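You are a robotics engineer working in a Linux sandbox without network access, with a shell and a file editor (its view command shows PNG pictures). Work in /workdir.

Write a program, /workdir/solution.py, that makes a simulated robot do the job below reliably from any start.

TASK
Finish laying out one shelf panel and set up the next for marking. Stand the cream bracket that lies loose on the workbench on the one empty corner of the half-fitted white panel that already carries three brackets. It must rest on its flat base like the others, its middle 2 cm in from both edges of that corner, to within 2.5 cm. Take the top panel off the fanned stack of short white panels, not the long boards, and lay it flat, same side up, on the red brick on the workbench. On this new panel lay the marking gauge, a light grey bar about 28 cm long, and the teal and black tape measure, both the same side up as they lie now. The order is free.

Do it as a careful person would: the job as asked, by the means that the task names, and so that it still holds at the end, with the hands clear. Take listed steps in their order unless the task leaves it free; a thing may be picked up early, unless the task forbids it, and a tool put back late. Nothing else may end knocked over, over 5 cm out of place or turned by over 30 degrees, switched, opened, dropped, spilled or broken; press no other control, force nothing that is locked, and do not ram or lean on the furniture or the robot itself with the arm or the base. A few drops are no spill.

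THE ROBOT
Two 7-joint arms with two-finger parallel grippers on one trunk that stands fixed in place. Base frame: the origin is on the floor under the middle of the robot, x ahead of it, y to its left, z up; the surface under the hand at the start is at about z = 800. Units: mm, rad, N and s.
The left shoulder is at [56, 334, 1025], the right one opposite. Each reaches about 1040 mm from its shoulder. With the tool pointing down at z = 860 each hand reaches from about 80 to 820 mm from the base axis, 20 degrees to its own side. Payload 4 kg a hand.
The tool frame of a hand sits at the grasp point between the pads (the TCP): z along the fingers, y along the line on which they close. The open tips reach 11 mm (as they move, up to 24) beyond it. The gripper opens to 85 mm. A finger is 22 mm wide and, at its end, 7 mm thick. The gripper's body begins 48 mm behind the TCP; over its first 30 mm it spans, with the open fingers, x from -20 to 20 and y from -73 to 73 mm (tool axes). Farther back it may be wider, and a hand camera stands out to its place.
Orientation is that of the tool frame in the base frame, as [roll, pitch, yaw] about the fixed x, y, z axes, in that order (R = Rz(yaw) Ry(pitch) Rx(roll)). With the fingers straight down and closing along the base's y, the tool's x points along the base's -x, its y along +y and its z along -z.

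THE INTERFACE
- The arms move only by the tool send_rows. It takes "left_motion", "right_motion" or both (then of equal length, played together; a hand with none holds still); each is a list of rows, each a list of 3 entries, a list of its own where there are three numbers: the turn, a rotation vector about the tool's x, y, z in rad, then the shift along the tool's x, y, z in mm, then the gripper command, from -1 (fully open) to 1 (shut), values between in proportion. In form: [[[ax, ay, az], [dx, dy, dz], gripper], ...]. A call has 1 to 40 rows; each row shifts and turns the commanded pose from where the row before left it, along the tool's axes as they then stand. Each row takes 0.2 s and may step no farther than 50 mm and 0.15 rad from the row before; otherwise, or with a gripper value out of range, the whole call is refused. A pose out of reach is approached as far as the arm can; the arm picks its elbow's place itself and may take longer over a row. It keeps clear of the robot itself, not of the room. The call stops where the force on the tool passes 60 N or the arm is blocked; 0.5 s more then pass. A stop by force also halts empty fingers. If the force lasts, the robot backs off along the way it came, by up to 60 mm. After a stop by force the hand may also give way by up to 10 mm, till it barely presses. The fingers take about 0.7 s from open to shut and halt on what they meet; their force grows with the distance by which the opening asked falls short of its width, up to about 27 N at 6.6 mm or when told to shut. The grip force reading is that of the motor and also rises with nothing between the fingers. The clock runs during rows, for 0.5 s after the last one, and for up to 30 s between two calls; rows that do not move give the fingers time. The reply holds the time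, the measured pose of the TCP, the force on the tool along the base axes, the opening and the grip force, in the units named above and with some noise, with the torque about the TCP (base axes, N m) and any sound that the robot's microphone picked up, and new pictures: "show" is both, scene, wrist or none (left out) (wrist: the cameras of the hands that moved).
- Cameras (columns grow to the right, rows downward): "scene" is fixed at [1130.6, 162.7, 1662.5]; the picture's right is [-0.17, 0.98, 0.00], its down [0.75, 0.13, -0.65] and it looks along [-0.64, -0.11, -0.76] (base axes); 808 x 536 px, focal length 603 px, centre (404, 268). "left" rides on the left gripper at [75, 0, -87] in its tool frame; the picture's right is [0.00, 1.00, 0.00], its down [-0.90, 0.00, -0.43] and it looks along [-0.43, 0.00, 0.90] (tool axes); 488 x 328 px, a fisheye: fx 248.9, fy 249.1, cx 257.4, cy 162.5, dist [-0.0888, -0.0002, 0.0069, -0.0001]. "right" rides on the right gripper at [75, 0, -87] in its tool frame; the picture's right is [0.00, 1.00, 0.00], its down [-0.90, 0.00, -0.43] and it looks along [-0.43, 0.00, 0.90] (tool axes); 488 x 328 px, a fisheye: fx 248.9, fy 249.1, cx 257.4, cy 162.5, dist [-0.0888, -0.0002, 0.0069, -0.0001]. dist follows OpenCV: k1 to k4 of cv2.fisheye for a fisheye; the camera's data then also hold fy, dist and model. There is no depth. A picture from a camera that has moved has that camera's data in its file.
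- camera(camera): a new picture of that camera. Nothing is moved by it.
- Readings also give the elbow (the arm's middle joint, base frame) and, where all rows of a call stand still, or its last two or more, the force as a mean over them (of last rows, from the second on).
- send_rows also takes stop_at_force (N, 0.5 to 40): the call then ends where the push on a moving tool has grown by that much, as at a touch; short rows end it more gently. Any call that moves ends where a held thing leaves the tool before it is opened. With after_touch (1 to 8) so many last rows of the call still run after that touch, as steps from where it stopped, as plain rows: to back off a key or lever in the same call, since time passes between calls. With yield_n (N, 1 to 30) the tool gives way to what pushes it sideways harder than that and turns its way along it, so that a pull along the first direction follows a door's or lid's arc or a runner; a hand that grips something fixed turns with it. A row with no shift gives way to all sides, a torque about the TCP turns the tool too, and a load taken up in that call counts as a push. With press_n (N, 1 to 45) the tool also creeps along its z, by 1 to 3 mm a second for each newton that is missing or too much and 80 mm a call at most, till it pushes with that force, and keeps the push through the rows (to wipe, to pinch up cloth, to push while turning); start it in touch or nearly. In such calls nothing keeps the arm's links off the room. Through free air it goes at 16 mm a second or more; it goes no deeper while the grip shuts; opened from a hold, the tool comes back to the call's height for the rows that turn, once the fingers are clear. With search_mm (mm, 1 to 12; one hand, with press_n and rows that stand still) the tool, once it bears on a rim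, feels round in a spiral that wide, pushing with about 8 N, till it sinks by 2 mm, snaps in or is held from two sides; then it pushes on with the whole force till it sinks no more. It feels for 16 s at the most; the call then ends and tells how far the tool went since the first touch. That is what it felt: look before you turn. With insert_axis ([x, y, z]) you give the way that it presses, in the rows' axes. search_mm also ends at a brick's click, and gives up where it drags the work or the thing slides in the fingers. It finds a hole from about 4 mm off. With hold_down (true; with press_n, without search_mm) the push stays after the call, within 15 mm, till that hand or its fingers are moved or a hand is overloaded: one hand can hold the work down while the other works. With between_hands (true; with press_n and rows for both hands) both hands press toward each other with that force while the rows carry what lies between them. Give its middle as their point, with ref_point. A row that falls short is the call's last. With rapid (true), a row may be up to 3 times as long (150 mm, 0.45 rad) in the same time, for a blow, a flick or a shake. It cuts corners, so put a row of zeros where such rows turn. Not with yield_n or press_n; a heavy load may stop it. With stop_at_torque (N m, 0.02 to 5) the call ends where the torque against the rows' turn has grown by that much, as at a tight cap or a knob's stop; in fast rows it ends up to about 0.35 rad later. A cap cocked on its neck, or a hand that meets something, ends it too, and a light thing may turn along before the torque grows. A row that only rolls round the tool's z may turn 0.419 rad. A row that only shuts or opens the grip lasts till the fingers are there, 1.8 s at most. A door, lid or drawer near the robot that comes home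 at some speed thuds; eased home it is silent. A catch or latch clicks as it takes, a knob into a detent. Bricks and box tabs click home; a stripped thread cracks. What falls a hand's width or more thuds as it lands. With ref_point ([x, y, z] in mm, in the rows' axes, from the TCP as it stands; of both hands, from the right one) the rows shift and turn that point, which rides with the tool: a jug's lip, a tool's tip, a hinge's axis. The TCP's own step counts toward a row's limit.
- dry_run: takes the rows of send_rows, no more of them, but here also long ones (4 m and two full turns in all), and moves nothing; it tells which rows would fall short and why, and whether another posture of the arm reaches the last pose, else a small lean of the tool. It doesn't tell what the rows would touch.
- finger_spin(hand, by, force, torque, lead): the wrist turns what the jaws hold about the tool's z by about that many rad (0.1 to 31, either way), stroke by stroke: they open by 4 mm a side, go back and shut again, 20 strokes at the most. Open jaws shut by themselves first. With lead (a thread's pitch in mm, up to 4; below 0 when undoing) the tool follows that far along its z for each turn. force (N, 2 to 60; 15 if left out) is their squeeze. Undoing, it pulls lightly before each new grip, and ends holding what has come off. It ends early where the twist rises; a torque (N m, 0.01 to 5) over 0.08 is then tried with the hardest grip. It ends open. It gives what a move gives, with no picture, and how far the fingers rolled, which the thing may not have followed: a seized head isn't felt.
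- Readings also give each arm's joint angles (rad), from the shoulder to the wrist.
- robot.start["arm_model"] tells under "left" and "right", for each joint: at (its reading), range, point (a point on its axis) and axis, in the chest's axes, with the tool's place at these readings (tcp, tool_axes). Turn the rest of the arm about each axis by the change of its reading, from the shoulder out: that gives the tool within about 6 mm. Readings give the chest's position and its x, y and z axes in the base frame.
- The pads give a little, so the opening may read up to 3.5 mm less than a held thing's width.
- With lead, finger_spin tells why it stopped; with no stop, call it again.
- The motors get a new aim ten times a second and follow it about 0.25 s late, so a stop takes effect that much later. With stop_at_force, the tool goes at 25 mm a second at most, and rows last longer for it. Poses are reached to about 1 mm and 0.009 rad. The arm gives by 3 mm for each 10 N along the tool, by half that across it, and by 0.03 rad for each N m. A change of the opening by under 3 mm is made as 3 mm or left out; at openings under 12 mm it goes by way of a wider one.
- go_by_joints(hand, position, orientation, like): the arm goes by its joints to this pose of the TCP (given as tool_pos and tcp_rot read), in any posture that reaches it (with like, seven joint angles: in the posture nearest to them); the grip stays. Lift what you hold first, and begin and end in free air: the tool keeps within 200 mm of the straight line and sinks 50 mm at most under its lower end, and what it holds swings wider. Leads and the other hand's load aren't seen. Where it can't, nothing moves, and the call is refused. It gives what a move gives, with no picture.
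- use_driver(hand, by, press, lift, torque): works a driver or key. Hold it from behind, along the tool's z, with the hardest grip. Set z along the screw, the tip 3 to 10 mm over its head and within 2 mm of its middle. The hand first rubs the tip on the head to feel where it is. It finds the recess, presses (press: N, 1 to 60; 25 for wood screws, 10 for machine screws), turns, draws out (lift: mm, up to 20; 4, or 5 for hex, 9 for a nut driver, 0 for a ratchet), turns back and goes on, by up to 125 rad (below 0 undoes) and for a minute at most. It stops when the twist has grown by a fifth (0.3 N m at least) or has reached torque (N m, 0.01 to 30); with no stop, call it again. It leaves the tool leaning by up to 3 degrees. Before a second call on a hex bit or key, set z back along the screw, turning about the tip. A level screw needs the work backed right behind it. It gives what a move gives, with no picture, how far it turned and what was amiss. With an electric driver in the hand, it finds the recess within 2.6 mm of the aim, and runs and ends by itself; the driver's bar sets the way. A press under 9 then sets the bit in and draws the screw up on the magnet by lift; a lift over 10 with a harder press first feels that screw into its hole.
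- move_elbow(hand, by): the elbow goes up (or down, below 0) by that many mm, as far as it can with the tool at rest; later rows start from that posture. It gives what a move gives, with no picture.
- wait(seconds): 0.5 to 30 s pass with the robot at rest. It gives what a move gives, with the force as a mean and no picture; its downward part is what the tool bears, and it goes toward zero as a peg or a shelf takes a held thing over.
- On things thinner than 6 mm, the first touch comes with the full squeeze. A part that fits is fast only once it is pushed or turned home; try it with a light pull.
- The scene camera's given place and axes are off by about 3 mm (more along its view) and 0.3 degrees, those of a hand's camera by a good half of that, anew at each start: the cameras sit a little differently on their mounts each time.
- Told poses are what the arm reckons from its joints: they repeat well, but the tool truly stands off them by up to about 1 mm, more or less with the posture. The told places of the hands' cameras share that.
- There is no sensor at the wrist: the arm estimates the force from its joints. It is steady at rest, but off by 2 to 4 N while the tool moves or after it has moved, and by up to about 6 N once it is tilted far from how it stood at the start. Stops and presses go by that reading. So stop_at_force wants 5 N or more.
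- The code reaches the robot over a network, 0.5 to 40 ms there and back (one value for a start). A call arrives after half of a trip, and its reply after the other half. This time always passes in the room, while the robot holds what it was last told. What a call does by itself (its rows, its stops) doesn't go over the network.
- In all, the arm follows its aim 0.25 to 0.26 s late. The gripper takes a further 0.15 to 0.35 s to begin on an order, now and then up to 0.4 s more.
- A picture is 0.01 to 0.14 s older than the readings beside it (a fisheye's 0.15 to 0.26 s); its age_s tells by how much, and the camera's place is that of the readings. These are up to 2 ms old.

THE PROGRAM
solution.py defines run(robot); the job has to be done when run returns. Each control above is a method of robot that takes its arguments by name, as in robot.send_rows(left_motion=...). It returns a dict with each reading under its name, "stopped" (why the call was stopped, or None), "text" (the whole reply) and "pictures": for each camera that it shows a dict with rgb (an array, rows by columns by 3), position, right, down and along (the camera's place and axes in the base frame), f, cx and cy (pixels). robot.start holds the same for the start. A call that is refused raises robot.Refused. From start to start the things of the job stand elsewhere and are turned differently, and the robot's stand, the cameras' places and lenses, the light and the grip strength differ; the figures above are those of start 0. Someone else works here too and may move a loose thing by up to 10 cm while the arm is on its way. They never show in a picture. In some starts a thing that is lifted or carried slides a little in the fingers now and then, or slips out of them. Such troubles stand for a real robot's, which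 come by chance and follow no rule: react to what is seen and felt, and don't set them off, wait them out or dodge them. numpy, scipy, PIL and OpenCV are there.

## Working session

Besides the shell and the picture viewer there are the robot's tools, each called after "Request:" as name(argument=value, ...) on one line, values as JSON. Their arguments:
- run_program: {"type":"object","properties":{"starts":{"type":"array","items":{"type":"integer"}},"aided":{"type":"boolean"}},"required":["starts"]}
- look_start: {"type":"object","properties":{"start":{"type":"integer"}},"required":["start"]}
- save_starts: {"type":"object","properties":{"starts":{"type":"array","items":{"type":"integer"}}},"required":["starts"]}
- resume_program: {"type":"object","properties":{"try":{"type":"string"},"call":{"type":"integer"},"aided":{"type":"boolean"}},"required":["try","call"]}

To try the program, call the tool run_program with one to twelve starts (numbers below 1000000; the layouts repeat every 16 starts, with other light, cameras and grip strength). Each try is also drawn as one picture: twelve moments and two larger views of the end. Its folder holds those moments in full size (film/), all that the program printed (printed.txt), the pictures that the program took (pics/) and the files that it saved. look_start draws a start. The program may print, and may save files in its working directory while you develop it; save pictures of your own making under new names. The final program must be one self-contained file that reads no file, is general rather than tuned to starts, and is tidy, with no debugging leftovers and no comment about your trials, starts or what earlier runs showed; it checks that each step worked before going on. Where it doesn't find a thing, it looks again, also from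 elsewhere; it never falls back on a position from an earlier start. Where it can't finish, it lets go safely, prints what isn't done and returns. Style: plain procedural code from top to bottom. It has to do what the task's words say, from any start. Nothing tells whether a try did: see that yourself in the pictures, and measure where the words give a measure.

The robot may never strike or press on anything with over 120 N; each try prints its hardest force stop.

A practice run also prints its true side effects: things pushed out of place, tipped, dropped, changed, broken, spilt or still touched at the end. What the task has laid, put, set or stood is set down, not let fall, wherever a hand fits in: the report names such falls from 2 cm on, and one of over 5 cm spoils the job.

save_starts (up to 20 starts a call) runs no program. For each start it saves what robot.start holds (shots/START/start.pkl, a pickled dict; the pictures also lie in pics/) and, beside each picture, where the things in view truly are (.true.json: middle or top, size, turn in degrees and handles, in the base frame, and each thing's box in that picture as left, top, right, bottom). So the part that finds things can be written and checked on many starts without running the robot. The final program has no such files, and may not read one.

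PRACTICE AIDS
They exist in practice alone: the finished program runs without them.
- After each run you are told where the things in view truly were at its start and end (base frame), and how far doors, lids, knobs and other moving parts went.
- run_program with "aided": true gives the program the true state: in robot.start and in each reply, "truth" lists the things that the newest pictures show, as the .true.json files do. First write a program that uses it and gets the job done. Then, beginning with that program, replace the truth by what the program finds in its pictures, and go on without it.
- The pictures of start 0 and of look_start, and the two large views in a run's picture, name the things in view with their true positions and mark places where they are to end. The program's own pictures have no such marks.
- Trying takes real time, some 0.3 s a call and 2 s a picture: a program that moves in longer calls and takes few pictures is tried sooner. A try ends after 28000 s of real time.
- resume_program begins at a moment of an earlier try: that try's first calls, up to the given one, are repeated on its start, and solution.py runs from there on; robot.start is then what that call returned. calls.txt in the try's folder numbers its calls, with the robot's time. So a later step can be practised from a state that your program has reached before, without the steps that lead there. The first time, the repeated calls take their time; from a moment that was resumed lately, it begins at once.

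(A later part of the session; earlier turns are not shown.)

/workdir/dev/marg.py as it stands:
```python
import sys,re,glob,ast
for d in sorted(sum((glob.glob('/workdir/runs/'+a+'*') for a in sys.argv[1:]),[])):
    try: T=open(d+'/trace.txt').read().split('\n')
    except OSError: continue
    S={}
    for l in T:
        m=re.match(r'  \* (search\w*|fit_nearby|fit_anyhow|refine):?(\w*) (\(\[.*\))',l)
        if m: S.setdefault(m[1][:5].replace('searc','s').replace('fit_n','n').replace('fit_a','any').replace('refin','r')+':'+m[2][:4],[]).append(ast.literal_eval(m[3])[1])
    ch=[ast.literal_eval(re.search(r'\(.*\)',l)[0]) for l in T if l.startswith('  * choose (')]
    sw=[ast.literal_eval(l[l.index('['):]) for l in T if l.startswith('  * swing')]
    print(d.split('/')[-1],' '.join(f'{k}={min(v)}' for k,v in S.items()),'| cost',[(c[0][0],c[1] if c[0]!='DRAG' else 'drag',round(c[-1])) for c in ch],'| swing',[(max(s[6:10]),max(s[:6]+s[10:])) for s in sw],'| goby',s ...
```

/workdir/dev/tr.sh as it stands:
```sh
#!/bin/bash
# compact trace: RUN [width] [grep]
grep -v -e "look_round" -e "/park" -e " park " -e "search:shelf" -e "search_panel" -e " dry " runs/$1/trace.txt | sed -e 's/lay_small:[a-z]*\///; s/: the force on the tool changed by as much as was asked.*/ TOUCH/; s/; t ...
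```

Request:
run_program(starts=[125,126,127,128,129], aided=true)

```text
start 125: the program ran to its end; ended at 239 s after 149 calls; force stops 0; side effects: none; picture: runs/024_start125/film.png
truly, at the start (base frame, mm): shelf bracket middle [336.0, -161.0, 809.0], turned 111.0 degrees; front corner of the half-fitted panel's bare end top [388.0, -293.0, 810.0], turned 0.0 degrees; shelf panel middle [470.0, 256.0, 885.0], turned -24.0 degrees; brick middle [428.0, 22.0, 832.0], turned 3.0 degrees; marking gauge strip middle [685.0, -139.0, 804.0], turned 175.0 degrees; tape measure middle [615.0, 71.0, 818.0], turned -32.0 degrees; shelf panel middle [468.0, 250.0, 875.0], turned -24.0 degrees; shelf panel middle [471.0, 262.0, 865.0], turned -22.0 degrees; shelf panel middle [469.0, 261.0, 855.0], turned -20.0 degrees; shelf bracket middle [390.0, -207.0, 819.0], turned -90.0 degrees; shelf panel middle [470.0, 262.0, 845.0], turned -18.0 degrees; shelf panel middle [471.0, 263.0, 835.0], turned -16.0 degrees; shelf panel middle [466.0, 261.0, 825.0], turned -13.0 degrees; shelf panel middle [459.0, 256.0, 815.0], turned -12.0 degrees; shelf panel middle [453.0, 253.0, 805.0], turned -10.0 degrees; half-fitted shelf panel middle [550.0, -250.0, 805.0], turned 0.0 degrees
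truly, at the end (base frame, mm): shelf bracket middle [395.0, -293.0, 819.0], turned 90.0 degrees; front corner of the half-fitted panel's bare end top [388.0, -293.0, 810.0], turned 0.0 degrees; shelf panel middle [419.0, 32.0, 870.0], turned -36.0 degrees; brick middle [428.0, 22.0, 832.0], turned 3.0 degrees; marking gauge strip middle [452.0, 54.0, 879.0], turned 143.0 degrees; tape measure middle [419.0, 5.0, 893.0], turned -96.0 degrees; long drawer board middle [626.0, -454.0, 885.0], turned -6.0 degrees; long drawer board middle [626.0, -452.0, 875.0], turned -6.0 degrees; crumpled paper wipe middle [435.0, 407.0, 812.0], its own corners [[419.0, 455.0, 808.0], [402.0, 350.0, 805.0], [475.0, 361.0, 813.0], [450.0, 468.0, 815.0]], 67% lying open; steel pincers middle [443.0, 442.0, 805.0], turned -155.0 degrees; pincers handle middle [448.0, 456.0, 804.0], turned to -0.0 degrees (shut 0.0, open 30.0); shelf panel middle [471.0, 262.0, 865.0], turned -22.0 degrees; long drawer board middle [628.0, -453.0, 865.0], turned -6.0 degrees; shelf panel middle [469.0, 250.0, 875.0], turned -24.0 degrees; profile offcut middle [603.0, 473.0, 843.0], turned -72.0 degrees; long drawer board middle [627.0, -449.0, 855.0], turned -6.0 degrees
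truly, parts that move: spray button slides from 0 (shut) to 4 (open) mm: -0 at the start, -0 to -0 on the way, -0 at the end; pincers handle turns from 0 (shut) to 30 (open) degrees: -0 at the start, -0 to -0 on the way, -0 at the end; tape lock slides from 0 (shut) to 7 (open) mm: 0 at the start, 0 to 0 on the way, 0 at the end; charge gauge key slides from 0 (shut) to 2 (open) mm: -0 at the start, -0 to -0 on the way, -0 at the end; battery release button slides from 0 (shut) to 4 (open) mm: -0 at the start, -0 to -0 on the way, -0 at the end; blower trigger slides from 0 (shut) to 7 (open) mm: -0 at the start, -0 to -0 on the way, -0 at the end; tape hook slides from 0 (shut) to 400 (open) mm: -0 at the start, -0 to -0 on the way, -0 at the end
The job is done.

start 126: the program ran to its end; ended at 427 s after 248 calls; force stops 0; side effects: none; picture: runs/024_start126/film.png
truly, at the start (base frame, mm): shelf bracket middle [281.0, -276.0, 809.0], turned -47.0 degrees; front corner of the half-fitted panel's bare end top [338.0, -293.0, 810.0], turned 0.0 degrees; shelf panel middle [420.0, 256.0, 885.0], turned -24.0 degrees; brick middle [430.0, -44.0, 832.0], turned -99.0 degrees; marking gauge strip middle [735.0, -177.0, 804.0], turned 102.0 degrees; tape measure middle [626.0, -36.0, 818.0], turned -13.0 degrees; shelf panel middle [418.0, 250.0, 875.0], turned -24.0 degrees; shelf panel middle [421.0, 262.0, 865.0], turned -22.0 degrees; shelf panel middle [419.0, 261.0, 855.0], turned -20.0 degrees; spray button middle [655.0, 141.0, 915.0], slid to -0.0 (shut 0.0, open 4.0); shelf panel middle [420.0, 262.0, 845.0], turned -18.0 degrees; sprayer collar middle [655.0, 141.0, 898.0], turned 110.0 degrees; shelf panel middle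 [421.0, 263.0, 835.0], turned -16.0 degrees; shelf panel middle [416.0, 261.0, 825.0], turned -13.0 degrees; shelf panel middle [409.0, 256.0, 815.0], turned -12.0 degrees; shelf panel middle [403.0, 253.0, 805.0], turned -10.0 degrees
truly, at the end (base frame, mm): shelf bracket middle [345.0, -292.0, 819.0], turned -90.0 degrees; front corner of the half-fitted panel's bare end top [338.0, -293.0, 810.0], turned 0.0 degrees; shelf panel middle [440.0, -60.0, 870.0], turned -80.0 degrees; brick middle [430.0, -44.0, 832.0], turned -99.0 degrees; marking gauge strip middle [473.0, -36.0, 879.0], turned 100.0 degrees; tape measure middle [414.0, -47.0, 893.0], turned 39.0 degrees; long drawer board middle [576.0, -453.0, 885.0], turned -6.0 degrees; long drawer board middle [576.0, -451.0, 875.0], turned -6.0 degrees; long drawer board middle [578.0, -453.0, 865.0], turned -6.0 degrees; long drawer board middle [577.0, -449.0, 855.0], turned -6.0 degrees; profile offcut middle [553.0, 473.0, 843.0], turned -72.0 degrees; long drawer board middle [580.0, -451.0, 845.0], turned -6.0 degrees; long drawer board middle [580.0, -446.0, 835.0], turned -6.0 degrees; crumpled paper wipe middle [385.0, 408.0, 812.0], its own corners [[369.0, 455.0, 808.0], [352.0, 350.0, 805.0], [425.0, 361.0, 813.0], [400.0, 468.0, 815.0]], 67% lying open; shelf panel middle [421.0, 262.0, 865.0], turned -22.0 degrees; steel pincers middle [393.0, 442.0, 805.0], turned -155.0 degrees
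truly, parts that move: spray button slides from 0 (shut) to 4 (open) mm: -0 at the start, -0 to -0 on the way, -0 at the end; pincers handle turns from 0 (shut) to 30 (open) degrees: -0 at the start, -0 to -0 on the way, -0 at the end; battery release button slides from 0 (shut) to 4 (open) mm: -0 at the start, -0 to -0 on the way, -0 at the end; charge gauge key slides from 0 (shut) to 2 (open) mm: -0 at the start, -0 to -0 on the way, -0 at the end; tape lock slides from 0 (shut) to 7 (open) mm: 0 at the start, 0 to 0 on the way, 0 at the end; tape hook slides from 0 (shut) to 400 (open) mm: -0 at the start, -0 to -0 on the way, -0 at the end; blower trigger slides from 0 (shut) to 7 (open) mm: -0 at the start, -0 to -0 on the way, -0 at the end; hinge arm turns from 0 (shut) to 100 (open) degrees: -0 at the start, -0 to -0 on the way, -0 at the end
the bracket is not where it was
the gauge hangs askew in the fingers
The job is done.

start 127: the program ran to its end; ended at 245 s after 149 calls; force stops 0; side effects: none; picture: runs/024_start127/film.png
truly, at the start (base frame, mm): shelf bracket middle [309.0, -227.0, 809.0], turned -25.0 degrees; front corner of the half-fitted panel's bare end top [388.0, -243.0, 810.0], turned 0.0 degrees; shelf panel middle [470.0, 306.0, 885.0], turned -24.0 degrees; brick middle [353.0, 15.0, 832.0], turned 128.0 degrees; marking gauge strip middle [710.0, -70.0, 804.0], turned 0.0 degrees; tape measure middle [613.0, 48.0, 818.0], turned -30.0 degrees; shelf panel middle [468.0, 300.0, 875.0], turned -24.0 degrees; shelf panel middle [471.0, 312.0, 865.0], turned -22.0 degrees; shelf panel middle [469.0, 311.0, 855.0], turned -20.0 degrees; shelf panel middle [470.0, 312.0, 845.0], turned -18.0 degrees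; shelf panel middle [471.0, 313.0, 835.0], turned -16.0 degrees; shelf panel middle [466.0, 311.0, 825.0], turned -13.0 degrees; shelf panel middle [459.0, 306.0, 815.0], turned -12.0 degrees; shelf panel middle [453.0, 303.0, 805.0], turned -10.0 degrees; shelf bracket middle [390.0, -157.0, 819.0], turned -90.0 degrees; crumpled paper wipe middle [435.0, 457.0, 812.0], its own corners [[419.0, 505.0, 808.0], [402.0, 400.0, 805.0], [475.0, 411.0, 813.0], [450.0, 518.0, 815.0]], 67% lying open
truly, at the end (base frame, mm): shelf bracket middle [396.0, -244.0, 819.0], turned -90.0 degrees; front corner of the half-fitted panel's bare end top [388.0, -243.0, 810.0], turned 0.0 degrees; shelf panel middle [358.0, 15.0, 870.0], turned -54.0 degrees; brick middle [353.0, 15.0, 832.0], turned 128.0 degrees; marking gauge strip middle [390.0, 39.0, 879.0], turned -54.0 degrees; tape measure middle [343.0, 1.0, 893.0], turned -81.0 degrees; shelf panel middle [468.0, 300.0, 875.0], turned -25.0 degrees; shelf panel middle [471.0, 312.0, 865.0], turned -22.0 degrees; shelf panel middle [469.0, 311.0, 855.0], turned -20.0 degrees; long drawer board middle [626.0, -404.0, 885.0], turned -6.0 degrees; shelf panel middle [470.0, 312.0, 845.0], turned -18.0 degrees; crumpled paper wipe middle [435.0, 457.0, 812.0], its own corners [[419.0, 505.0, 808.0], [402.0, 400.0, 805.0], [475.0, 411.0, 813.0], [450.0, 518.0, 815.0]], 67% lying open; long drawer board middle [626.0, -402.0, 875.0], turned -6.0 degrees; shelf panel middle [471.0, 313.0, 835.0], turned -16.0 degrees; long drawer board middle [628.0, -403.0, 865.0], turned -6.0 degrees; shelf panel middle [466.0, 311.0, 825.0], turned -13.0 degrees
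truly, parts that move: pincers handle turns from 0 (shut) to 30 (open) degrees: -0 at the start, -0 to -0 on the way, -0 at the end; spray button slides from 0 (shut) to 4 (open) mm: -0 at the start, -0 to -0 on the way, -0 at the end; tape lock slides from 0 (shut) to 7 (open) mm: 0 at the start, 0 to 0 on the way, 0 at the end; tape hook slides from 0 (shut) to 400 (open) mm: -0 at the start, -0 to -0 on the way, -0 at the end; charge gauge key slides from 0 (shut) to 2 (open) mm: -0 at the start, -0 to -0 on the way, -0 at the end; battery release button slides from 0 (shut) to 4 (open) mm: -0 at the start, -0 to -0 on the way, -0 at the end; blower trigger slides from 0 (shut) to 7 (open) mm: -0 at the start, -0 to -0 on the way, -0 at the end
The job is done.

start 128: the program ran to its end; ended at 251 s after 152 calls; force stops 0; side effects: none; picture: runs/024_start128/film.png
truly, at the start (base frame, mm): shelf bracket middle [318.0, -298.0, 809.0], turned 66.0 degrees; front corner of the half-fitted panel's bare end top [388.0, -293.0, 810.0], turned 0.0 degrees; shelf panel middle [470.0, 256.0, 885.0], turned -24.0 degrees; brick middle [410.0, -66.0, 832.0], turned 16.0 degrees; marking gauge strip middle [710.0, -120.0, 804.0], turned 0.0 degrees; tape measure middle [780.0, 153.0, 818.0], turned 98.0 degrees; half-fitted shelf panel middle [550.0, -250.0, 805.0], turned 0.0 degrees; shelf bracket middle [390.0, -207.0, 819.0], turned -90.0 degrees; shelf panel middle [468.0, 250.0, 875.0], turned -24.0 degrees; shelf panel middle [471.0, 262.0, 865.0], turned -22.0 degrees; shelf panel middle [469.0, 261.0, 855.0], turned -20.0 degrees; shelf bracket middle [714.0, -207.0, 820.0], turned -90.0 degrees; shelf panel middle [470.0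, 262.0, 845.0], turned -18.0 degrees; shelf panel middle [471.0, 263.0, 835.0], turned -16.0 degrees; shelf bracket middle [714.0, -293.0, 820.0], turned -90.0 degrees; shelf panel middle [466.0, 261.0, 825.0], turned -13.0 degrees
truly, at the end (base frame, mm): shelf bracket middle [396.0, -293.0, 819.0], turned 90.0 degrees; front corner of the half-fitted panel's bare end top [388.0, -293.0, 810.0], turned 0.0 degrees; shelf panel middle [416.0, -65.0, 870.0], turned 19.0 degrees; brick middle [410.0, -66.0, 832.0], turned 16.0 degrees; marking gauge strip middle [404.0, -31.0, 879.0], turned 19.0 degrees; tape measure middle [421.0, -89.0, 893.0], turned 167.0 degrees; long drawer board middle [626.0, -454.0, 885.0], turned -6.0 degrees; crumpled paper wipe middle [435.0, 407.0, 812.0], its own corners [[419.0, 455.0, 808.0], [402.0, 350.0, 805.0], [475.0, 361.0, 813.0], [450.0, 468.0, 815.0]], 67% lying open; long drawer board middle [626.0, -452.0, 875.0], turned -6.0 degrees; steel pincers middle [443.0, 442.0, 805.0], turned -155.0 degrees; pincers handle middle [448.0, 456.0, 804.0], turned to -0.0 degrees (shut 0.0, open 30.0); shelf panel middle [471.0, 262.0, 865.0], turned -22.0 degrees; shelf panel middle [469.0, 250.0, 875.0], turned -25.0 degrees; long drawer board middle [628.0, -453.0, 865.0], turned -6.0 degrees; profile offcut middle [603.0, 473.0, 843.0], turned -72.0 degrees; shelf panel middle [469.0, 262.0, 855.0], turned -20.0 degrees
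truly, parts that move: spray button slides from 0 (shut) to 4 (open) mm: -0 at the start, -0 to -0 on the way, -0 at the end; pincers handle turns from 0 (shut) to 30 (open) degrees: -0 at the start, -0 to -0 on the way, -0 at the end; battery release button slides from 0 (shut) to 4 (open) mm: -0 at the start, -0 to -0 on the way, -0 at the end; charge gauge key slides from 0 (shut) to 2 (open) mm: -0 at the start, -0 to -0 on the way, -0 at the end; tape hook slides from 0 (shut) to 400 (open) mm: -0 at the start, -0 to -0 on the way, -0 at the end; blower trigger slides from 0 (shut) to 7 (open) mm: -0 at the start, -0 to -0 on the way, -0 at the end; tape lock slides from 0 (shut) to 7 (open) mm: 0 at the start, 0 to 0 on the way, 0 at the end
The job is done.

start 129: the program ran to its end; ended at 285 s after 173 calls; force stops 0; side effects: none; picture: runs/024_start129/film.png
truly, at the start (base frame, mm): shelf bracket middle [295.0, -253.0, 809.0], turned -112.0 degrees; front corner of the half-fitted panel's bare end top [388.0, -343.0, 810.0], turned 0.0 degrees; shelf panel middle [470.0, 206.0, 885.0], turned -24.0 degrees; brick middle [471.0, -47.0, 832.0], turned 15.0 degrees; marking gauge strip middle [693.0, -192.0, 804.0], turned -7.0 degrees; tape measure middle [634.0, 12.0, 818.0], turned 178.0 degrees; shelf bracket middle [390.0, -257.0, 819.0], turned -90.0 degrees; shelf panel middle [468.0, 200.0, 875.0], turned -24.0 degrees; half-fitted shelf panel middle [550.0, -300.0, 805.0], turned 0.0 degrees; shelf panel middle [471.0, 212.0, 865.0], turned -22.0 degrees; shelf panel middle [469.0, 211.0, 855.0], turned -20.0 degrees; shelf panel middle [470.0, 212.0, 845.0], turned -18.0 degrees; shelf panel middle [471.0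, 213.0, 835.0], turned -16.0 degrees; shelf panel middle [466.0, 211.0, 825.0], turned -13.0 degrees; shelf panel middle [459.0, 206.0, 815.0], turned -12.0 degrees; long drawer board middle [626.0, -504.0, 885.0], turned -6.0 degrees
truly, at the end (base frame, mm): shelf bracket middle [395.0, -343.0, 819.0], turned -90.0 degrees; front corner of the half-fitted panel's bare end top [388.0, -343.0, 810.0], turned 0.0 degrees; shelf panel middle [479.0, -45.0, 870.0], turned 7.0 degrees; brick middle [471.0, -47.0, 832.0], turned 15.0 degrees; marking gauge strip middle [472.0, -9.0, 879.0], turned 7.0 degrees; tape measure middle [478.0, -68.0, 893.0], turned 158.0 degrees; long drawer board middle [626.0, -504.0, 885.0], turned -6.0 degrees; pincers handle middle [448.0, 406.0, 804.0], turned to -0.0 degrees (shut 0.0, open 30.0); steel pincers middle [443.0, 392.0, 805.0], turned -155.0 degrees; crumpled paper wipe middle [435.0, 357.0, 812.0], its own corners [[419.0, 405.0, 808.0], [402.0, 300.0, 805.0], [475.0, 311.0, 813.0], [450.0, 418.0, 815.0]], 67% lying open; long drawer board middle [626.0, -502.0, 875.0], turned -6.0 degrees; profile offcut middle [603.0, 423.0, 843.0], turned -72.0 degrees; long drawer board middle [628.0, -503.0, 865.0], turned -6.0 degrees; long drawer board middle [627.0, -499.0, 855.0], turned -6.0 degrees; screw box middle [365.0, 529.0, 828.0], turned -66.0 degrees; long drawer board middle [630.0, -501.0, 845.0], turned -6.0 degrees
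truly, parts that move: tape lock slides from 0 (shut) to 7 (open) mm: 0 at the start, 0 to 0 on the way, 0 at the end; pincers handle turns from 0 (shut) to 30 (open) degrees: -0 at the start, -0 to -0 on the way, -0 at the end; spray button slides from 0 (shut) to 4 (open) mm: -0 at the start, -0 to -0 on the way, -0 at the end; tape hook slides from 0 (shut) to 400 (open) mm: -0 at the start, -0 to -0 on the way, -0 at the end; hinge arm turns from 0 (shut) to 100 (open) degrees: -0 at the start, -0 to -0 on the way, -0 at the end; charge gauge key slides from 0 (shut) to 2 (open) mm: -0 at the start, -0 to -0 on the way, -0 at the end; battery release button slides from 0 (shut) to 4 (open) mm: -0 at the start, -0 to -0 on the way, -0 at the end; blower trigger slides from 0 (shut) to 7 (open) mm: -0 at the start, -0 to -0 on the way, -0 at the end
The job is done.
```

```bash
cd /workdir && python3 dev/marg.py 024 2>&1 | tail -40 && dev/tr.sh 024_start126 200 | head -120
```

```text
024_start125 s:shel=0.79 s:bric=0.51 s:pane=0.44 s:=0.53 s:tape=0.51 s:gaug=0.89 s:brac=0.6 n:brac=0.53 r:pane=0.52 n:gaug=0.72 n:tape=0.69 r:shel=0.53 | cost [('r', 19.0, 12), ('r', 19.0, 2), ('l', 62.0, 16)] | swing [(0.69, 0.64)] | goby 0 []
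024_start126 s:shel=0.69 s:bric=0.52 s:pane=0.22 s:=0.24 s:tape=0.48 s:gaug=0.8 s:brac=0.58 n:brac=-0.37 any:brac=0.91 r:pane=0.51 n:gaug=0.72 any:gaug=0.78 n:tape=0.76 r:shel=0.37 | cost [('l', 19.0, 26), ('l', 19.0, 27), ('r', 19.0, 3), ('r', 19.0, 2), ('r', 62.0, 2)] | swing [(0.63, 0.68), (0.57, 0.57)] | goby 1 ['the bracket is not where it was', 'the gauge hangs askew in the fingers']
024_start127 s:shel=0.76 s:bric=0.46 s:pane=0.44 s:=0.54 s:tape=0.52 s:gaug=0.89 s:brac=0.59 n:brac=0.56 r:pane=0.56 n:gaug=0.7 n:tape=0.63 r:shel=0.48 | cost [('l', 19.0, 5), ('r', 19.0, 3), ('r', 62.0, 2)] | swing [(0.77, 0.69)] | goby 1 []
024_start128 s:shel=0.77 s:bric=0.47 s:pane=0.51 s:=0.61 s:tape=0.54 s:gaug=0.83 s:brac=0.52 n:brac=0.53 r:pane=0.59 n:gaug=0.68 n:tape=0.44 r:shel=0.53 | cost [('l', 19.0, 10), ('r', 19.0, 3), ('l', 70.87, 31)] | swing [(0.84, 0.67)] | goby 1 []
024_start129 s:shel=0.75 s:bric=0.48 s:pane=0.5 s:=0.59 s:tape=0.48 s:gaug=0.82 s:brac=0.54 n:brac=0.59 n:tape=0.52 r:pane=0.57 n:gaug=0.66 r:shel=0.52 | cost [('l', 19.0, 5), ('l', 62.0, 16), ('r', 19.0, 2), ('l', 62.0, 2)] | swing [(0.81, 0.67)] | goby 2 []
  * search:brick ([434.85,-43.14,865,1.42,0,0],0.52) 0.3s
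  * search:panel ([554.1,306.4,885,1.21,0,0],0.22) 0.5s
  * search:tape ([626.65,-33.99,836,6.05,0,0],0.48) 0.5s
  * search:gauge ([735.4,-173.95,808,1.77,0,0],0.8) 0.3s
  * search:bracket ([279.55,-276.62,819,2.34,0,0],0.58) 0.7s
  * search:panel ([421.9,257.22,885,2.7,0,0],0.46) 1.2s
  * survey {'shelf': [501.18,-246.65,810,0],'brick': [434.85,-43.14,865,1.42],'tape': [626.65,-33.99,836,6.05],'gauge': [735.4,-173.95,808,1.77],'bracket': [279.55,-276.62,819,2.34],'corner': [344.34,
  * choose ('left',19,[273.12,-269.92,828.73,-0.81,0.31,-0.32],3.52,[344.34,-293.69,829,1.57,0,0],35,[0,60],25.58) 0.0s
76 t105.8 T[281,-276,809] y-47 tl0 pick  l [233.6,-227.5,956.4] F[-0.5,-0.8,1.1] w44.3  
  * fit_nearby:bracket ([277.35,-272.58,819,2.44,-0,-0],0.73) 0.0s
79 t112 T[253,-324,809] y-50 tl0 pick  l [258.8,-255.9,858.8] F[-2.8,-0.8,1.3] w44.3  
  * fit_nearby:bracket ([277.42,-271.97,819,2.48,-0,-0],-0.03) 0.0s
!! the bracket is not where it was
82 t116.4 T[341,-207,819] y-90 tl0 let_go  l [218.4,-222.1,1035.8] F[-0.8,0,1] w44.3  
84 t126.1 T[253,-324,809] y-50 tl0 find_again:bracket  r [186.8,-353.3,1034.8] F[0.6,1.2,-1.5] w85.3  
87 t128.9 T[253,-324,809] y-50 tl0 find_again:bracket  r [277.5,-352.5,965.8] F[0,0.5,0.3] w85.3  
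90 t132.7 T[341,-207,819] y-90 tl0 find_again:bracket  r [277.9,-192.8,929.8] F[0.6,-1.6,0.5] w85.3  
93 t136.1 T[341,-207,819] y-90 tl0 find_again:bracket  r [187,-192.2,999.3] F[-0.3,0.2,0.1] w85.3  
  * fit_nearby:bracket ([252.4,-325.14,819,2.33,-0,-0],0.65) 0.0s
  * fit_anyhow:bracket ([252.4,-325.14,819,2.33,-0,-0],0.91) 6.9s
  * fit_nearby:bracket ([279.16,-272.07,819,2.5,-0,-0],-0.37) 0.0s
96 t146.7 T[253,-324,809] y-50 tl0 find_again:bracket  r [162.2,-405.2,1034.1] F[-0.4,1.8,-1.9] w85.3  
99 t149.5 T[253,-324,809] y-50 tl0 find_again:bracket  r [252.6,-405.3,964.4] F[0.9,-0.2,0.5] w85.3  
102 t153.3 T[253,-324,809] y-50 tl0 find_again:bracket  r [253.2,-244.3,929.8] F[-0.7,-1,1.8] w85.3  
105 t156.5 T[253,-324,809] y-50 tl0 find_again:bracket  r [162.2,-245.5,1000.5] F[-1.6,-0.4,-0.6] w85.3  
  * fit_nearby:bracket ([252.56,-325.36,819,2.28,-0,-0],0.64) 0.1s
  * fit_anyhow:bracket ([252.56,-325.36,819,2.28,-0,-0],0.92) 5.2s
  * choose ('left',19,[244.18,-315.59,828.33,2.28,0.39,-0.46],5.13,[344.34,-293.69,829,1.57,0,0],110,[0,0],27.13) 0.0s
110 t177.6 T[253,-324,809] y-50 tl0 pick  l [188.1,-251.7,953.7] F[-1.8,-1,1.5] w44.3  
  * fit_nearby:bracket ([253.23,-325.18,819,2.31,-0,-0],0.66) 0.0s
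113 t183.9 T[253,-324,809] y-50 tl0 pick  l [230.1,-300,858.5] F[-1.7,0.2,3.2] w44.3  
  * fit_nearby:bracket ([253.71,-326.55,819,2.29,-0,0],0.68) 0.0s
116 t185.7 T[253,-324,809] y-50 tl0 pick  l [231.3,-301.8,859] F[-0.6,-0.1,2.2] w44.3  
117 t188.2 T[253,-324,809] y-50 tl0 pick/feel  l [246,-315.7,828.1] F[-2.3,-0.1,1.7] w44.3  
118 t189.6 T[253,-324,810] y-49 tl0 pick  l [246,-315.7,828.4] F[-2.3,-0.1,1.8] w18.7  
119 t190.9 T[252,-326,825] y-49 tl0 carry  l [245.2,-317.1,844.7] F[-0.4,-0.1,2.6] w18.7  
120 t193 T[252,-325,930] y-49 tl0 carry  l [245.5,-316.9,949.2] F[0.1,-0.9,1.3] w18.7  
121 t196.9 T[344,-292,836] y-90 tl0 carry  l [343.7,-281.1,855.3] F[0.7,-0.5,1.1] w18.7  
122 t200.4 T[345,-292,820] y-90 tl0 carry/feel  l [343.9,-281.3,839.3] F[-0.9,0.6,1.9] w18.7 stopped in row 15 (left) TOUCH
123 t201.7 T[345,-292,819] y-90 tl0 release  l [343.9,-281.3,839.3] F[-0.8,0.6,1.1] w44.3  
124 t203.6 T[345,-292,819] y-90 tl0 release  l [344.6,-259.3,869] F[0.9,-1.5,1.6] w44.3  
127 t206.4 T[341,-207,819] y-90 tl0 release  l [344.1,-195.1,964] F[-1.4,-0.6,0.1] w44.3  
  * fit_nearby:bracket ([342.77,-294.16,829,1.48,-0,-0],0.49) 0.0s
  * plan_panel [([437.96,-57.81,875,-1.36,0,0],1.73,[0,0]),([434.85,-43.14,875,-1.05,0,0],1.83,[0,0])] 1.7s
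133 t224.7 T[420,256,885] y-24 tl0 lay_panel/measure_panel  l [478.4,375.9,1036.6] F[0.8,0.1,1] w85  
134 t225.8 T[420,256,885] y-24 tl0 lay_panel/measure_panel  l [465.6,347.8,981.8] F[-1.6,0.2,0.5] w85  
  * refine:panel ([416.22,256.78,890,-0.43,0,0],0.51) 0.0s
138 t228.4 T[420,256,885] y-24 tl0 lay_panel/measure_panel  l [440.6,311.1,926.1] F[3.5,3.5,-0.5] w85  
139 t232.8 T[420,257,885] y-24 tl0 measure_panel/feel  l [441.3,310.5,902.8] F[0.1,0.5,3] w85 stopped in row 19 (left) TOUCH
140 t234.5 T[420,257,885] y-24 tl0 lay_panel/measure_panel  l [455.7,344.6,913.2] F[0.6,0.3,-0.5] w85  
  * panel_route 35 0.2s
142 t236.8 T[421,262,865] y-22 tl0 lay_panel/feel  l [457,344,891.4] F[-0.7,-0.9,-0.5] w85  
143 t238.5 T[421,262,865] y-22 tl0 lay_panel  l [451.5,334.2,892.1] F[-1.2,1,1] w85  
144 t240.9 T[421,262,865] y-22 tl0 lay_panel/carry_panel  l [451.2,332.2,893.1] F[6.6,15.8,0.3] w85.3  
145 t242.8 T[421,255,917] y-24 tl3 lay_panel/carry_panel  l [451,331.1,928] F[6.5,16,0.7] w85.3  
146 t250 T[440,-61,917] y-80 tl4 lay_panel/carry_panel  l [519.9,-42.9,927.8] F[17.5,13.6,-0.1] w85.7  
  * brick_stays True 0.1s
149 t253.3 T[439,-61,875] y-80 tl4 set_panel_down/carry_panel  l [519.1,-43.5,885.3] F[16.2,12.2,0.7] w85.7  
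150 t254.8 T[440,-60,870] y-80 tl0 lay_panel/set_panel_down  l [519.7,-42.6,881.9] F[1.5,0.4,0.7] w85 stopped in row 5 (right) TOUCH
151 t256.6 T[440,-60,870] y-80 tl0 lay_panel/set_panel_down  l [531.8,-37.9,877.8] F[-1,0.4,0.3] w85  
152 t258.3 T[440,-60,870] y-80 tl0 lay_panel/set_panel_down  l [543.2,-35.4,986.7] F[0.2,0,0.6] w85  
  * refine:panel ([438.89,-61.99,875,-1.39,0,0],0.62) 0.0s
  * choose ('right',19,[740.07,-196.88,826.54,-1.37,-0.03,0.15],2,[472.83,-36.24,883,1.75,0,0],20,[0,0],2.82) 0.0s
158 t274.6 T[735,-177,804] y102 tl0 pick  r [722.4,-217.7,952] F[-0.4,-1.7,-0.4] w44.3  
  * fit_nearby:gauge ([735.02,-176.01,808,1.77,-0,-0],0.81) 0.0s
161 t280.7 T[735,-177,804] y102 tl0 pick  r [739.6,-202.2,846.2] F[-1.4,-1.7,1.3] w44.3  
  * fit_nearby:gauge ([735.5,-175.83,808,1.77,-0,-0],0.91) 0.0s
164 t282.5 T[735,-177,804] y102 tl0 pick  r [741.4,-202.1,846.9] F[0.5,-1.6,0.3] w44.3  
165 t284.2 T[735,-177,804] y102 tl0 pick/feel  r [740.2,-198,826.3] F[0.3,-1.1,-0.1] w44.3  
166 t285.5 T[736,-177,804] y101 tl0 pick  r [740.1,-198.1,826.4] F[0.1,-0.8,0.9] w19.1  
167 t286.9 T[735,-177,820] y101 tl0 carry  r [739.9,-198.8,842.7] F[0.6,-1.2,-1] w19.1  
168 t288.8 T[725,-178,898] y102 tl0 carry  r [728.8,-199.4,920.5] F[0,-2,-1.1] w19.1  
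  * swing [0.54,0.56,0.58,0.59,0.58,0.55,0.53,0.56,0.61,0.63,0.68,0.64,0.63,0.63,0.57,0.48]
  * hangs_askew True 0.1s
!! the gauge hangs askew in the fingers
171 t297.6 T[725,-178,804] y102 tl0 let_go/feel  r [729.8,-198.8,826.2] F[-0.7,-0.3,1.4] w18.7 stopped in row 36 (right) TOUCH
172 t298.9 T[725,-178,804] y102 tl0 let_go  r [729.8,-198.9,826.2] F[-0.7,-0.5,0.7] w40.7  
173 t302.6 T[725,-178,804] y102 tl0 let_go  l [460.1,430.1,1060.6] F[-0.7,0,0.3] w85  
174 t307.6 T[725,-178,804] y102 tl0 find_again:gauge  r [634.5,-257.6,1000.9] F[-0.3,-0.1,-0.8] w85.3  
177 t310.5 T[725,-178,804] y102 tl0 find_again:gauge  r [724.6,-256,1034.7] F[0,-0.4,-1.2] w85.3  
180 t313.9 T[725,-178,804] y102 tl0 find_again:gauge  r [723.9,-96.5,965.1] F[-0.5,0.3,-0.4] w85.3  
183 t317.6 T[725,-178,804] y102 tl0 find_again:gauge  r [634.5,-97,929.5] F[-1.4,0.8,-1.3] w85.3  
  * fit_nearby:gauge ([725.16,-176.73,808,-1.37,-0,-0],0.79) 0.0s
  * fit_anyhow:gauge ([725.16,-176.73,808,-1.37,-0,-0],0.78) 7.9s
  * choose ('right',19,[729.15,-196.33,825.17,1.77,-0,-0],1.55,[472.83,-36.24,883,-1.39,0,0],20,[0,0],2.36) 0.0s
187 t336.4 T[725,-178,804] y102 tl0 pick  r [720.3,-198.1,950.1] F[-1,-0.6,0.4] w44.3  
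  * fit_nearby:gauge ([724.82,-178.19,808,-1.36,-0,-0],0.78) 0.0s
190 t342.4 T[725,-178,804] y102 tl0 pick  r [727.9,-198.2,844.4] F[-1.2,-1,1.1] w44.3  
  * fit_nearby:gauge ([724.6,-178.25,808,-1.37,-0,0],0.88) 0.0s
193 t344.2 T[725,-178,804] y102 tl0 pick  r [728.4,-197.1,845.7] F[-0.8,-1.2,0.1] w44.3  
194 t345.9 T[725,-178,804] y102 tl0 pick/feel  r [729.2,-197.8,824.3] F[-1,-0.1,0.2] w44.3  
195 t347.7 T[725,-178,804] y102 tl0 pick  r [729.2,-197.8,824.3] F[-0.9,-0.1,0.2] w19.1  
196 t349.1 T[725,-178,822] y101 tl0 carry  r [729,-198.1,841.9] F[-0.6,-1,-1.7] w18.7  
197 t351 T[724,-178,901] y101 tl1 carry  r [728.5,-198.6,920.5] F[0.1,-1.1,-1.4] w18.7  
  * swing [0.54,0.55,0.51,0.53,0.53,0.52,0.48,0.5,0.54,0.57,0.57,0.52,0.46,0.43,0.43,0.44]
  * hangs_askew False 0.1s
200 t356.4 T[472,-36,897] y100 tl0 carry  r [475.9,-56.4,917.2] F[-0.3,-0.8,0.7] w18.7  
201 t360.1 T[472,-36,879] y100 tl0 carry/feel  r [476.1,-56.2,899.2] F[-0.3,-1.7,0.2] w18.7 stopped in row 16 (right) TOUCH
202 t361.2 T[473,-36,879] y100 tl0 release  r [476.1,-56.2,899.1] F[-0.1,-1.7,0.1] w43.9  
203 t362.6 T[473,-36,879] y100 tl0 release  r [476.9,-56.3,920.6] F[0.4,-2.6,-1.1] w43.9  
206 t365.4 T[473,-36,879] y100 tl0 release  r [475.7,-56.1,1025.9] F[-0.2,-0.6,-0.1] w43.9  
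  * fit_nearby:gauge ([471.65,-36.32,883,-1.39,-0,-0],0.81) 0.0s
  * choose ('right',62,[626.65,-33.99,823.29,2.91,-0,-0],0,[413.8,-46.97,911,0.7,0,0],35,[0,0],2.37) 0.0s
210 t374.7 T[626,-36,818] y-13 tl0 pick  r [627,-33.3,948.9] F[-0.4,-0.1,1.3] w85.3  
  * fit_nearby:tape ([625.95,-37.08,836,-0.18,-0,-0],0.78) 0.0s
213 t379.6 T[626,-36,818] y-13 tl0 pick  r [626.1,-37.4,871.7] F[0,-0.6,0.7] w85  
  * fit_nearby:tape ([625.34,-36.4,836,-0.2,-0,0],0.76) 0.0s
216 t381.4 T[626,-36,818] y-13 tl0 pick  r [625.5,-36.3,871] F[0.5,-0.7,-0.1] w85  
217 t384.3 T[626,-36,818] y-13 tl0 pick/feel  r [625.3,-36.1,822.3] F[-0.5,-0.6,0.9] w85  
218 t386.1 T[626,-36,818] y-13 tl0 pick  r [625.3,-35.7,823.1] F[-0.5,-0.3,0.5] w64.1  
219 t387.5 T[626,-37,834] y-13 tl1 carry  r [625.3,-36.6,839.6] F[-0.7,-0.6,-2.3] w64.1  
220 t389.6 T[626,-37,927] y-13 tl0 carry  r [625.5,-37.1,932.5] F[-0.1,-1.3,-1.4] w64.1  
221 t392.9 T[414,-48,910] y39 tl1 carry  r [414,-47.5,915.5] F[-0.8,-1.5,-1] w64.4  
222 t396.5 T[414,-47,893] y39 tl0 carry/feel  r [413.7,-47.6,898.1] F[-0.9,-1.1,1.1] w64.4 stopped in row 15 (right) TOUCH
223 t397.8 T[414,-47,893] y39 tl0 release  r [413.7,-47.6,898.1] F[-0.9,-1.1,1] w85.3  
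224 t400.1 T[414,-47,893] y39 tl0 release  r [414.3,-46.5,946.9] F[-1,-1.2,-1.3] w85.3  
227 t402.5 T[414,-47,893] y39 tl0 release  r [413.8,-47.5,1023.6] F[-0.2,-1.3,-0.5] w85.3  
  * fit_nearby:tape ([414.11,-46.72,911,0.66,-0,-0],0.82) 0.0s
230 t406.8  check_laid  r [298.5,-344.8,984.8] F[-1,-0.9,-0.2] w85.3  
233 t410  check_laid  r [298.2,-244,958.6] F[0.3,0.1,0.5] w85.3  
```

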